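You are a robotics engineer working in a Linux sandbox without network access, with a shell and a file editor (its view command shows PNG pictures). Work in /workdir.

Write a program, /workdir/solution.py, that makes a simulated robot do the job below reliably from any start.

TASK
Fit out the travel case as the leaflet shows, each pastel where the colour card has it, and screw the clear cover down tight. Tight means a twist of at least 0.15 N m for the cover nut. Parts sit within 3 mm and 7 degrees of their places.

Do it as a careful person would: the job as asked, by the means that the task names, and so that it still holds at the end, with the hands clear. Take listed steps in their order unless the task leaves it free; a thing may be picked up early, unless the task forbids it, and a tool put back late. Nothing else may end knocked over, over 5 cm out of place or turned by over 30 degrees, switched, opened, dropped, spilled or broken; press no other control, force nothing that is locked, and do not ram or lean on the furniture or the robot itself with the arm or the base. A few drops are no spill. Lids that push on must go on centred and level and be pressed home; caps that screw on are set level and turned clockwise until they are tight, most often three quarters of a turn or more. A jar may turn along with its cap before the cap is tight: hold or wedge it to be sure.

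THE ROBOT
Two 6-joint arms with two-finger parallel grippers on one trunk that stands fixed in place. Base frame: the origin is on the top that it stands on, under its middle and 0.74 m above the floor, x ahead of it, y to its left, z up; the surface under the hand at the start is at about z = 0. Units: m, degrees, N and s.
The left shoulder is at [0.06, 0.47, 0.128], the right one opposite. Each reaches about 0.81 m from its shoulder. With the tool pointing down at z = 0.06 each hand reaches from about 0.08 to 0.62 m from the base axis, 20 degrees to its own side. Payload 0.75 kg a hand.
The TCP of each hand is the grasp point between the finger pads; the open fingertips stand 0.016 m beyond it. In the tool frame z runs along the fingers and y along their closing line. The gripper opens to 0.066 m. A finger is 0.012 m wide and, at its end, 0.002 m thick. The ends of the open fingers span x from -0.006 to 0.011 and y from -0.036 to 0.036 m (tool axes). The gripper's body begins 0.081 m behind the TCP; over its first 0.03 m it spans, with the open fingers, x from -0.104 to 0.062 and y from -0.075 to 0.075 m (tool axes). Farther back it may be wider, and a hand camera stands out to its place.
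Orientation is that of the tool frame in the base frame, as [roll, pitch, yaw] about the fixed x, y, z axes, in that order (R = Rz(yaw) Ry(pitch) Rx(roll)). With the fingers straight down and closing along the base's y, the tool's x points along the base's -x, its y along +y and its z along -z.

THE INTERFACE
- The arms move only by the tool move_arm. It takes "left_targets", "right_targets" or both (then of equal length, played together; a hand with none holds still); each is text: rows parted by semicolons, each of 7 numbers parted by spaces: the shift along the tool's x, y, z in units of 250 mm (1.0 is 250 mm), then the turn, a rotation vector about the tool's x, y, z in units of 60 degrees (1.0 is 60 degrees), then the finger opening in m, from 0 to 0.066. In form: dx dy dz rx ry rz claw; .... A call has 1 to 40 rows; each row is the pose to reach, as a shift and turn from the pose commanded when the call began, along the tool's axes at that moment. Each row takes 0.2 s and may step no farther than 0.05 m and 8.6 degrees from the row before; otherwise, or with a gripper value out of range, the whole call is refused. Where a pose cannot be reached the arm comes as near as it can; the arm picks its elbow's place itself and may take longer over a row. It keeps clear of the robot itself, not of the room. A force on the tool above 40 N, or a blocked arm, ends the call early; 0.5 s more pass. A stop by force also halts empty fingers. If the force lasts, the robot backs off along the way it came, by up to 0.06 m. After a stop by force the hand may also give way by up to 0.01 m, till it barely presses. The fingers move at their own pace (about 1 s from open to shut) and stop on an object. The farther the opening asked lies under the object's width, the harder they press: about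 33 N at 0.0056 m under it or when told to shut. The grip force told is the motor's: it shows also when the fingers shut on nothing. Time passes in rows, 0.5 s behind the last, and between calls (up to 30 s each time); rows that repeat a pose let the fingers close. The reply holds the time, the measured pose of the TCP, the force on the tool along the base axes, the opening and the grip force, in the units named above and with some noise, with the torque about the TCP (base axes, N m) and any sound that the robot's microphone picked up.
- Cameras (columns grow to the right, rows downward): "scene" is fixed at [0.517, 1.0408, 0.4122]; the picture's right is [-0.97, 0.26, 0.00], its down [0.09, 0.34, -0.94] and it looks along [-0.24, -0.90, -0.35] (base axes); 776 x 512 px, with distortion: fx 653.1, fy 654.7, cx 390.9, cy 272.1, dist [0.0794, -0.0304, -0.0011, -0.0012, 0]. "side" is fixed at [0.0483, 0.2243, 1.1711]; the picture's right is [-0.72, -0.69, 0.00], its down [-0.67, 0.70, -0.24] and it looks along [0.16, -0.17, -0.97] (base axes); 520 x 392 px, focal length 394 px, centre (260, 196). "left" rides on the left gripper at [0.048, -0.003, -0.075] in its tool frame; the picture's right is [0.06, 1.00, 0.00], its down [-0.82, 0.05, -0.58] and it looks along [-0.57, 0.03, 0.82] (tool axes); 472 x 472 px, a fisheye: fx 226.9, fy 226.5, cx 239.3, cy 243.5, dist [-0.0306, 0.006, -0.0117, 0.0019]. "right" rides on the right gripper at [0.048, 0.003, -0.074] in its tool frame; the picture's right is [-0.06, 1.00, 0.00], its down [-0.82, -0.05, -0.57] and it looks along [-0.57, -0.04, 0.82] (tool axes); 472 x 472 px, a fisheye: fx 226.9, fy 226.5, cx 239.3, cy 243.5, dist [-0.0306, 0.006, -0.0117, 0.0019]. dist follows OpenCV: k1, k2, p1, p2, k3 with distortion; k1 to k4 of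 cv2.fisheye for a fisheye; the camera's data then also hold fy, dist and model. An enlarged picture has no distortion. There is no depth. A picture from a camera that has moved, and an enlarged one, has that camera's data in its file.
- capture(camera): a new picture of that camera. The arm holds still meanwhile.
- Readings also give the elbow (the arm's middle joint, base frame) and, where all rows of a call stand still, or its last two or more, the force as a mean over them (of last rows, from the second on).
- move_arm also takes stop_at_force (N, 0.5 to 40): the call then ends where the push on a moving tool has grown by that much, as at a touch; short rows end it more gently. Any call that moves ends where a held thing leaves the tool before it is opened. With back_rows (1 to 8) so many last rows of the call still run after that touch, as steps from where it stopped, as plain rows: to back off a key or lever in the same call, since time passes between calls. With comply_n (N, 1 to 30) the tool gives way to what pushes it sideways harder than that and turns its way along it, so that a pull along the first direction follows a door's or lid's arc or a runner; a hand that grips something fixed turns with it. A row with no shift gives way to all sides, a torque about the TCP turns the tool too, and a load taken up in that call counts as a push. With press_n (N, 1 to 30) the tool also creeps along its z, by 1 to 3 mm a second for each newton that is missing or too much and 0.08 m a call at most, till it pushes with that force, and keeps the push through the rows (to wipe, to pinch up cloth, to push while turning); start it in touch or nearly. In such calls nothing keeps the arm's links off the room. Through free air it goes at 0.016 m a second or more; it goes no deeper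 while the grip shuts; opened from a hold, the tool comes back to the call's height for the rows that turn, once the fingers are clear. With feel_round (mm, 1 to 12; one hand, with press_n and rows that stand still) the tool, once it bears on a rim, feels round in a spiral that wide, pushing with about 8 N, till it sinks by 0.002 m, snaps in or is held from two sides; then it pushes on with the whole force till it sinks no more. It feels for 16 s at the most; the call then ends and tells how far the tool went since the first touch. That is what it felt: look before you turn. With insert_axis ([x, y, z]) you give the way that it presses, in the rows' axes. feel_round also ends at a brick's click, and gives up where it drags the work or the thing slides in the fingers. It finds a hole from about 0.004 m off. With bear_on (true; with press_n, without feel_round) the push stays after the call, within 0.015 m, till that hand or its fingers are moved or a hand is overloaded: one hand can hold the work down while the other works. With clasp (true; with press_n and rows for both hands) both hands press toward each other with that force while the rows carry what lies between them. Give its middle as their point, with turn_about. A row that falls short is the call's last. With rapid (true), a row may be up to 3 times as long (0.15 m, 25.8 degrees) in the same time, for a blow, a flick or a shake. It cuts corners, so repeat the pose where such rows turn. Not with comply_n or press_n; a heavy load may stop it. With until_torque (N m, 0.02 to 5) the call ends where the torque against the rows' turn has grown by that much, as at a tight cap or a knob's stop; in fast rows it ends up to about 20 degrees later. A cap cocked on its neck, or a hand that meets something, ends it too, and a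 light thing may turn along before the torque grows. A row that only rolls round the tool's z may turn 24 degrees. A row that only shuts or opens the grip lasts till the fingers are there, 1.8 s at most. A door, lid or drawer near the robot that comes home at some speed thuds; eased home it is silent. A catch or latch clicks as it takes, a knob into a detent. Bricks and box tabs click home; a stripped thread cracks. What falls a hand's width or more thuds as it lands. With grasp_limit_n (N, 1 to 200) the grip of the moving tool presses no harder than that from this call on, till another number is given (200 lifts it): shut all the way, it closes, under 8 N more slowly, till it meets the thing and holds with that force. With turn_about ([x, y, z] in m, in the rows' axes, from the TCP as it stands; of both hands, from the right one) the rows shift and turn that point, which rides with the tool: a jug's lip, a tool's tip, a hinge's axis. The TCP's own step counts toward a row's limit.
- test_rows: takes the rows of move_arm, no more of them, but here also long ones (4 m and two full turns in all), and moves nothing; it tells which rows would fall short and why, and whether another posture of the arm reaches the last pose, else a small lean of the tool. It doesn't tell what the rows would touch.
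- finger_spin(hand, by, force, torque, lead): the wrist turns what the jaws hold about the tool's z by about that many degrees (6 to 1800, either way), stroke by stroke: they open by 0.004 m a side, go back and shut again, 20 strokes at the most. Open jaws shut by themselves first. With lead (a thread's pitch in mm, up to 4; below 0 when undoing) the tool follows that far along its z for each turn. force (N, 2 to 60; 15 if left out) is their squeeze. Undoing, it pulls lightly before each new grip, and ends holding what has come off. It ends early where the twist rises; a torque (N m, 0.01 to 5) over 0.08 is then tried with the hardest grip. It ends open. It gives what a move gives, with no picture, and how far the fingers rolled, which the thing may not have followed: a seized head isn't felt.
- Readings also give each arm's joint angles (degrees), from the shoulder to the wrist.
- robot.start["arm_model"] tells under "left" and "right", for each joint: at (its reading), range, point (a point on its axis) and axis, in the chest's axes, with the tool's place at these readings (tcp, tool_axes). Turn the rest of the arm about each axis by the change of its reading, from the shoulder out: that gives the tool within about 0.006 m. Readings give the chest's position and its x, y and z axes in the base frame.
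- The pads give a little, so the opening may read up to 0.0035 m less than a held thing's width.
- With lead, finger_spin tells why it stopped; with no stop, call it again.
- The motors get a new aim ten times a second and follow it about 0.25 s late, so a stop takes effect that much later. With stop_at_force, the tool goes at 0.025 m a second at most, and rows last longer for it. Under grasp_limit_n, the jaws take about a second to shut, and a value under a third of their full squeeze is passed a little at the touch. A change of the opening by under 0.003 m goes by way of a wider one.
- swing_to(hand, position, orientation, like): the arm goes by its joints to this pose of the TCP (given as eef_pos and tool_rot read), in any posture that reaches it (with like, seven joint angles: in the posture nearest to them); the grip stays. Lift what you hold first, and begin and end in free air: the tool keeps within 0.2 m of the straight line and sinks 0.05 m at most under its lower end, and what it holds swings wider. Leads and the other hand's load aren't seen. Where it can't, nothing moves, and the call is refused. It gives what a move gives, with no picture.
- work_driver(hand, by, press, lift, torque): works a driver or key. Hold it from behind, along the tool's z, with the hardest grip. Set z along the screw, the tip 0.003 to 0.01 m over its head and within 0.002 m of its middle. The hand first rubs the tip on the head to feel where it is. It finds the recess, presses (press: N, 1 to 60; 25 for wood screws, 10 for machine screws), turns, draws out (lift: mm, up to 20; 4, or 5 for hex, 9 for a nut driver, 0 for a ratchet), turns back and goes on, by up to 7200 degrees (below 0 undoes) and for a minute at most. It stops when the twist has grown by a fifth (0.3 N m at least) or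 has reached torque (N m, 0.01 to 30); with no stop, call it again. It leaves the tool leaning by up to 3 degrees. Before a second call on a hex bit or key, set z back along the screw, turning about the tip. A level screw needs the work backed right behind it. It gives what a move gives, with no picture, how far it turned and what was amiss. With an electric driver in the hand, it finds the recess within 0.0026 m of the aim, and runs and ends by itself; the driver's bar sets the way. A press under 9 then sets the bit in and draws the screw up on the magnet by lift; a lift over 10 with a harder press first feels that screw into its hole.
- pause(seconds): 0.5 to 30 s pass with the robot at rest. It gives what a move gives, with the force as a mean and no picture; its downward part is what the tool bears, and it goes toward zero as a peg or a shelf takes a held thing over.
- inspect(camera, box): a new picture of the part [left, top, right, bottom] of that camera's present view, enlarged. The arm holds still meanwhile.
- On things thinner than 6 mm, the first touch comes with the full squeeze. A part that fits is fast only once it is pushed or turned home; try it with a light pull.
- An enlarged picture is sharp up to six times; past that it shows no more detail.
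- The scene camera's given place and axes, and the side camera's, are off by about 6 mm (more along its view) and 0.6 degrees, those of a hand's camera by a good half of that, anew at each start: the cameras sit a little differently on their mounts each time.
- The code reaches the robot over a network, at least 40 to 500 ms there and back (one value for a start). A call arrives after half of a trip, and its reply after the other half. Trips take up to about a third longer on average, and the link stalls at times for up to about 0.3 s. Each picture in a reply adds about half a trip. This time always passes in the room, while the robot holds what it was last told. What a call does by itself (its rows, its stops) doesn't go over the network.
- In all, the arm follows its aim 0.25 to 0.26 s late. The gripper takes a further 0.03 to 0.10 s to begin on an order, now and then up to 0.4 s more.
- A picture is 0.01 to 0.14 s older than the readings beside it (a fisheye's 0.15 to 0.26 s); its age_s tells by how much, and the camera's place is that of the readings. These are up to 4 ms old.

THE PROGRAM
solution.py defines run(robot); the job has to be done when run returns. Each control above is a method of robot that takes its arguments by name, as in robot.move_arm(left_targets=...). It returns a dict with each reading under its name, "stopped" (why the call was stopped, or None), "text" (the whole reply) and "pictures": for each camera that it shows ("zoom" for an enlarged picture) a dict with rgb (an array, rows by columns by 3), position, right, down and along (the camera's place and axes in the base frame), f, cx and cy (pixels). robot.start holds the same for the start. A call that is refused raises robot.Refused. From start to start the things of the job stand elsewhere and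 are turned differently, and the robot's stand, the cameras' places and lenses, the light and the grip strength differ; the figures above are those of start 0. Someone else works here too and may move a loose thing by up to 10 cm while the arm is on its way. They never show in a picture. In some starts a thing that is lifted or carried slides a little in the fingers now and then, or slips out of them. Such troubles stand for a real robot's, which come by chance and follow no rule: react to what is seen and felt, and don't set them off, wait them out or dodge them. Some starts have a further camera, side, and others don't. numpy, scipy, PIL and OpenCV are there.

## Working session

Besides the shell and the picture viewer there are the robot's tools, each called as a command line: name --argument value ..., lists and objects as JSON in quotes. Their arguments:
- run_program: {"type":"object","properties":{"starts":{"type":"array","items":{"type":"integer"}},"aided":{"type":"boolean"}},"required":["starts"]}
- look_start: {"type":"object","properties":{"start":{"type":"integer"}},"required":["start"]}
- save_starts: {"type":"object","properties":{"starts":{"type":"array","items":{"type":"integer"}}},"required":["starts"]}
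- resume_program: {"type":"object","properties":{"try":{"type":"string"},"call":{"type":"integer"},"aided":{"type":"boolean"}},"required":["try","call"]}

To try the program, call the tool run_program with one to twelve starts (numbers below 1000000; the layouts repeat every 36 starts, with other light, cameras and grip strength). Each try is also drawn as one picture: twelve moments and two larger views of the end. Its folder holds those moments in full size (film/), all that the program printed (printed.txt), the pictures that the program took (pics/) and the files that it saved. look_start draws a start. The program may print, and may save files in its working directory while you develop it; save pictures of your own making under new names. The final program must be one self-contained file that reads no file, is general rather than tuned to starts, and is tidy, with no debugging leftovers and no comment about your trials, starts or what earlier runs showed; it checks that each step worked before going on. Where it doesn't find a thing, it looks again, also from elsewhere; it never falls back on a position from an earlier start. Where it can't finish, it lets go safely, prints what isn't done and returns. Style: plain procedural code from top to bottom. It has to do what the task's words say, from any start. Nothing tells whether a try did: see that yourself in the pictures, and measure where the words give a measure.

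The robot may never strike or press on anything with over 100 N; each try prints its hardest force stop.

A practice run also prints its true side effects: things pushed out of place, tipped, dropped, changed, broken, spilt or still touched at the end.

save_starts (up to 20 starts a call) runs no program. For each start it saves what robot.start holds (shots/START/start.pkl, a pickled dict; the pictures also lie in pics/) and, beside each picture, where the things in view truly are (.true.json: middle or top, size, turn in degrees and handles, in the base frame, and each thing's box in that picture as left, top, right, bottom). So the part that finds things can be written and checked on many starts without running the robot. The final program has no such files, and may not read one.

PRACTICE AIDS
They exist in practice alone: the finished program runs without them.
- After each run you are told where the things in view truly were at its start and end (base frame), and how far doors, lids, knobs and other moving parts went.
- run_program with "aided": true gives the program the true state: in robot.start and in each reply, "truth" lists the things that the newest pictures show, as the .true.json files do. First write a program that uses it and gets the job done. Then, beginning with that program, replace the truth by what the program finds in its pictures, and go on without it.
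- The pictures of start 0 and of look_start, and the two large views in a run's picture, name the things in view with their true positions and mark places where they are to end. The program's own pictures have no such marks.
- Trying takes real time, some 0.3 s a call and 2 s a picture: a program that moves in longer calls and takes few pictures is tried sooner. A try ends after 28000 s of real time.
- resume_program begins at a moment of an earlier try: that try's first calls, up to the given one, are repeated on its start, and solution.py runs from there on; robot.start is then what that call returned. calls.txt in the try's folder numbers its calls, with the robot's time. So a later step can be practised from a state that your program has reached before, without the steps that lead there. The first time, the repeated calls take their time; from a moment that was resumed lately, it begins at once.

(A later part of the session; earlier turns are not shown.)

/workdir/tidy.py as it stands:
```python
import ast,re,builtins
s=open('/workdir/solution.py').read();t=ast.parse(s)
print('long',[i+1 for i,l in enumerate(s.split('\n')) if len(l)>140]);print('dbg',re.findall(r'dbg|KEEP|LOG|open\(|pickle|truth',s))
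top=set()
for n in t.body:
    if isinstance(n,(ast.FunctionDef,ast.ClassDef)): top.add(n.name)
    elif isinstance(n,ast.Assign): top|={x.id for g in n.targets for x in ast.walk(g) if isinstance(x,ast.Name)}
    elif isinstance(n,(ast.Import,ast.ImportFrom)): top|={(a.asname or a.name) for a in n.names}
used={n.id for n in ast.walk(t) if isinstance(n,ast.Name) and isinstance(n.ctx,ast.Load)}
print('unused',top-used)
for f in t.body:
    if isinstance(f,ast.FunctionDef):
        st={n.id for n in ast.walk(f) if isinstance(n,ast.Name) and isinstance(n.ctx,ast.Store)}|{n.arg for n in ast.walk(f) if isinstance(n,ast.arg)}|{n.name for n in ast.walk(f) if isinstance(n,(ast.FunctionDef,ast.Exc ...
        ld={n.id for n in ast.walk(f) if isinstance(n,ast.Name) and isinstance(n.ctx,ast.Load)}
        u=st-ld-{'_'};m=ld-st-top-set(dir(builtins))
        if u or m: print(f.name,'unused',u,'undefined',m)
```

View /workdir/o.png

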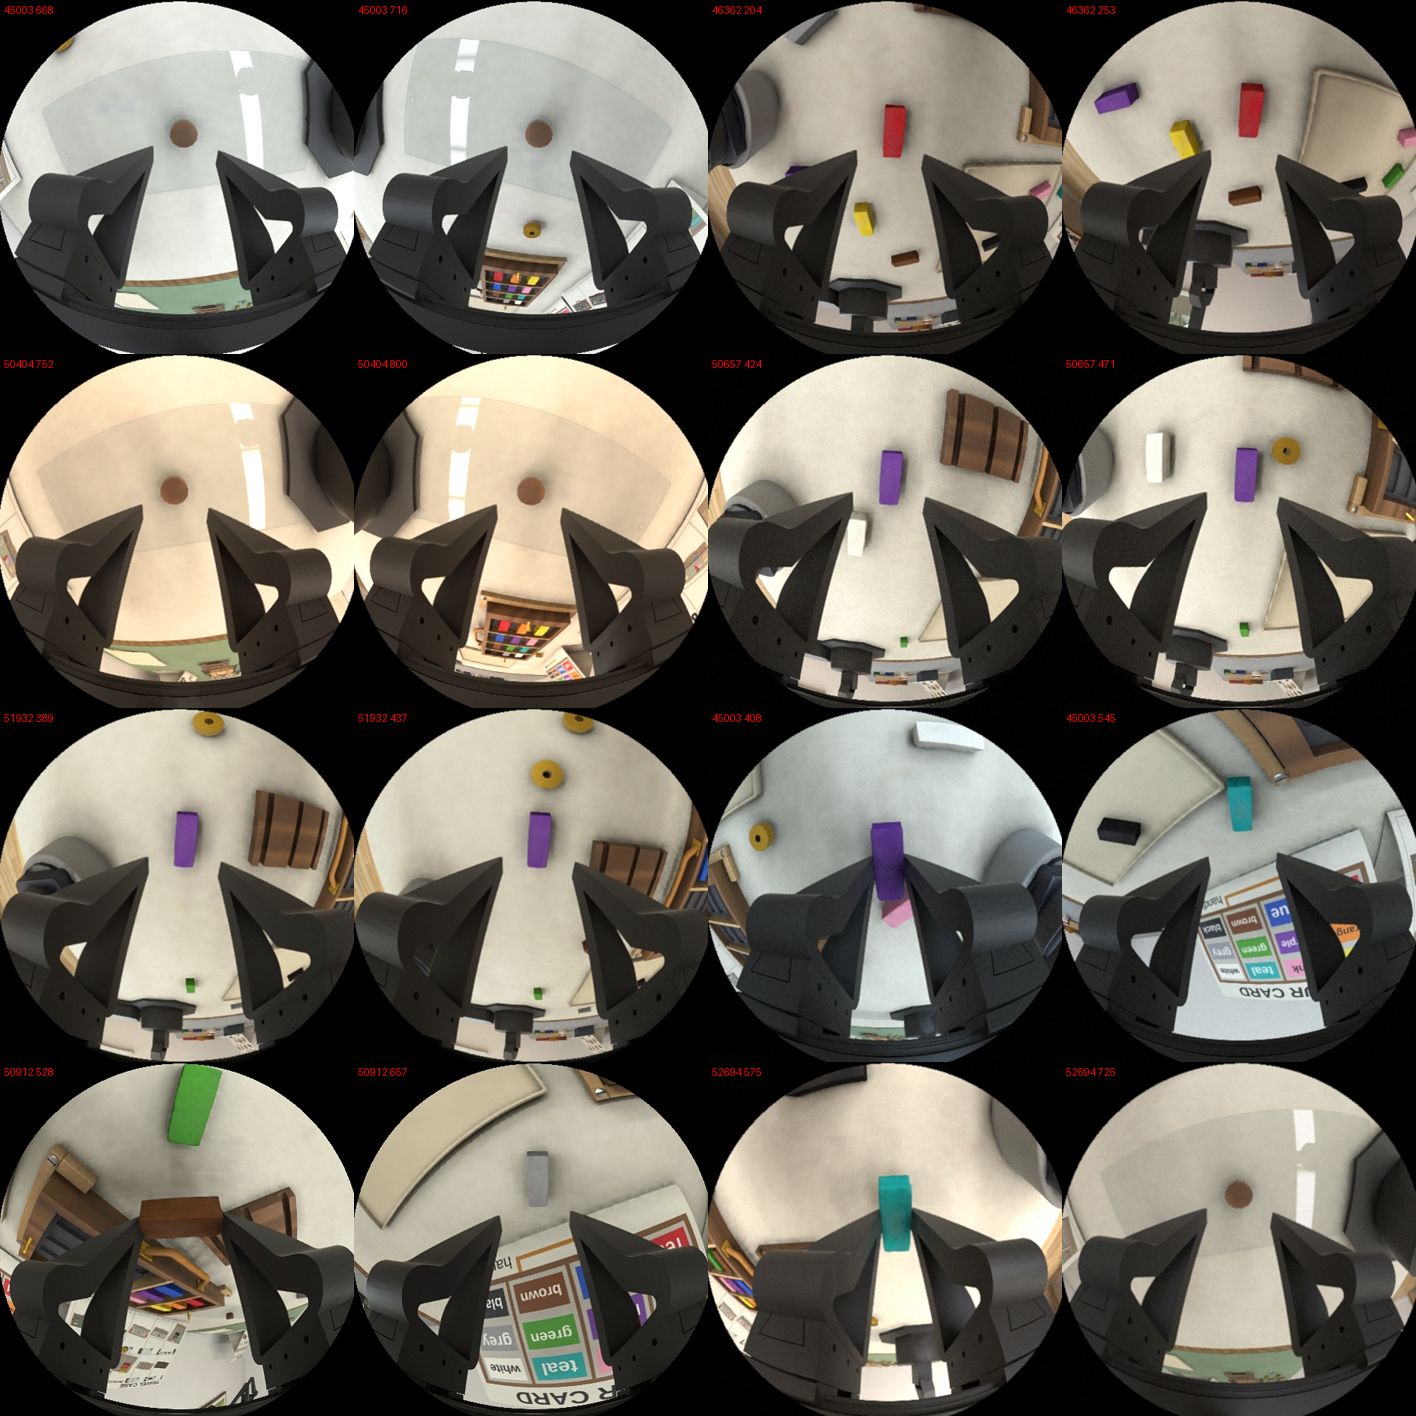

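```bash
cd /workdir; python3 - <<'E'
import glob,os
for d,s in (('050_start45003',627),('051_start50404',706)):
    P=sorted(int(os.path.basename(f).split('_')[0]) for f in glob.glob(f'runs/{d}/pics/*.png') if 'zoom' not in f)[4:]
    C=[int(l.split()[0]) for l in open(f'runs/{d}/calls.txt') if 'capture' in l]
    n=sum(c<s for c in C);print(d,len(P),len(C),'swing lies between pictures',P[n-1],P[n])
E
python3 tidy.py; grep -c "dbg\|truth\|pickle\|open(" solution.py; cmp solution.py runs/051_start53207/solution.py && echo final unchanged
```

```text
050_start45003 122 122 swing lies between pictures 668 683
051_start50404 130 130 swing lies between pictures 752 767
long []
dbg []
unused {'run'}
calibrate_mount unused {'eye'} undefined set()
find_boards unused {'eye'} undefined set()
0
final unchanged
```

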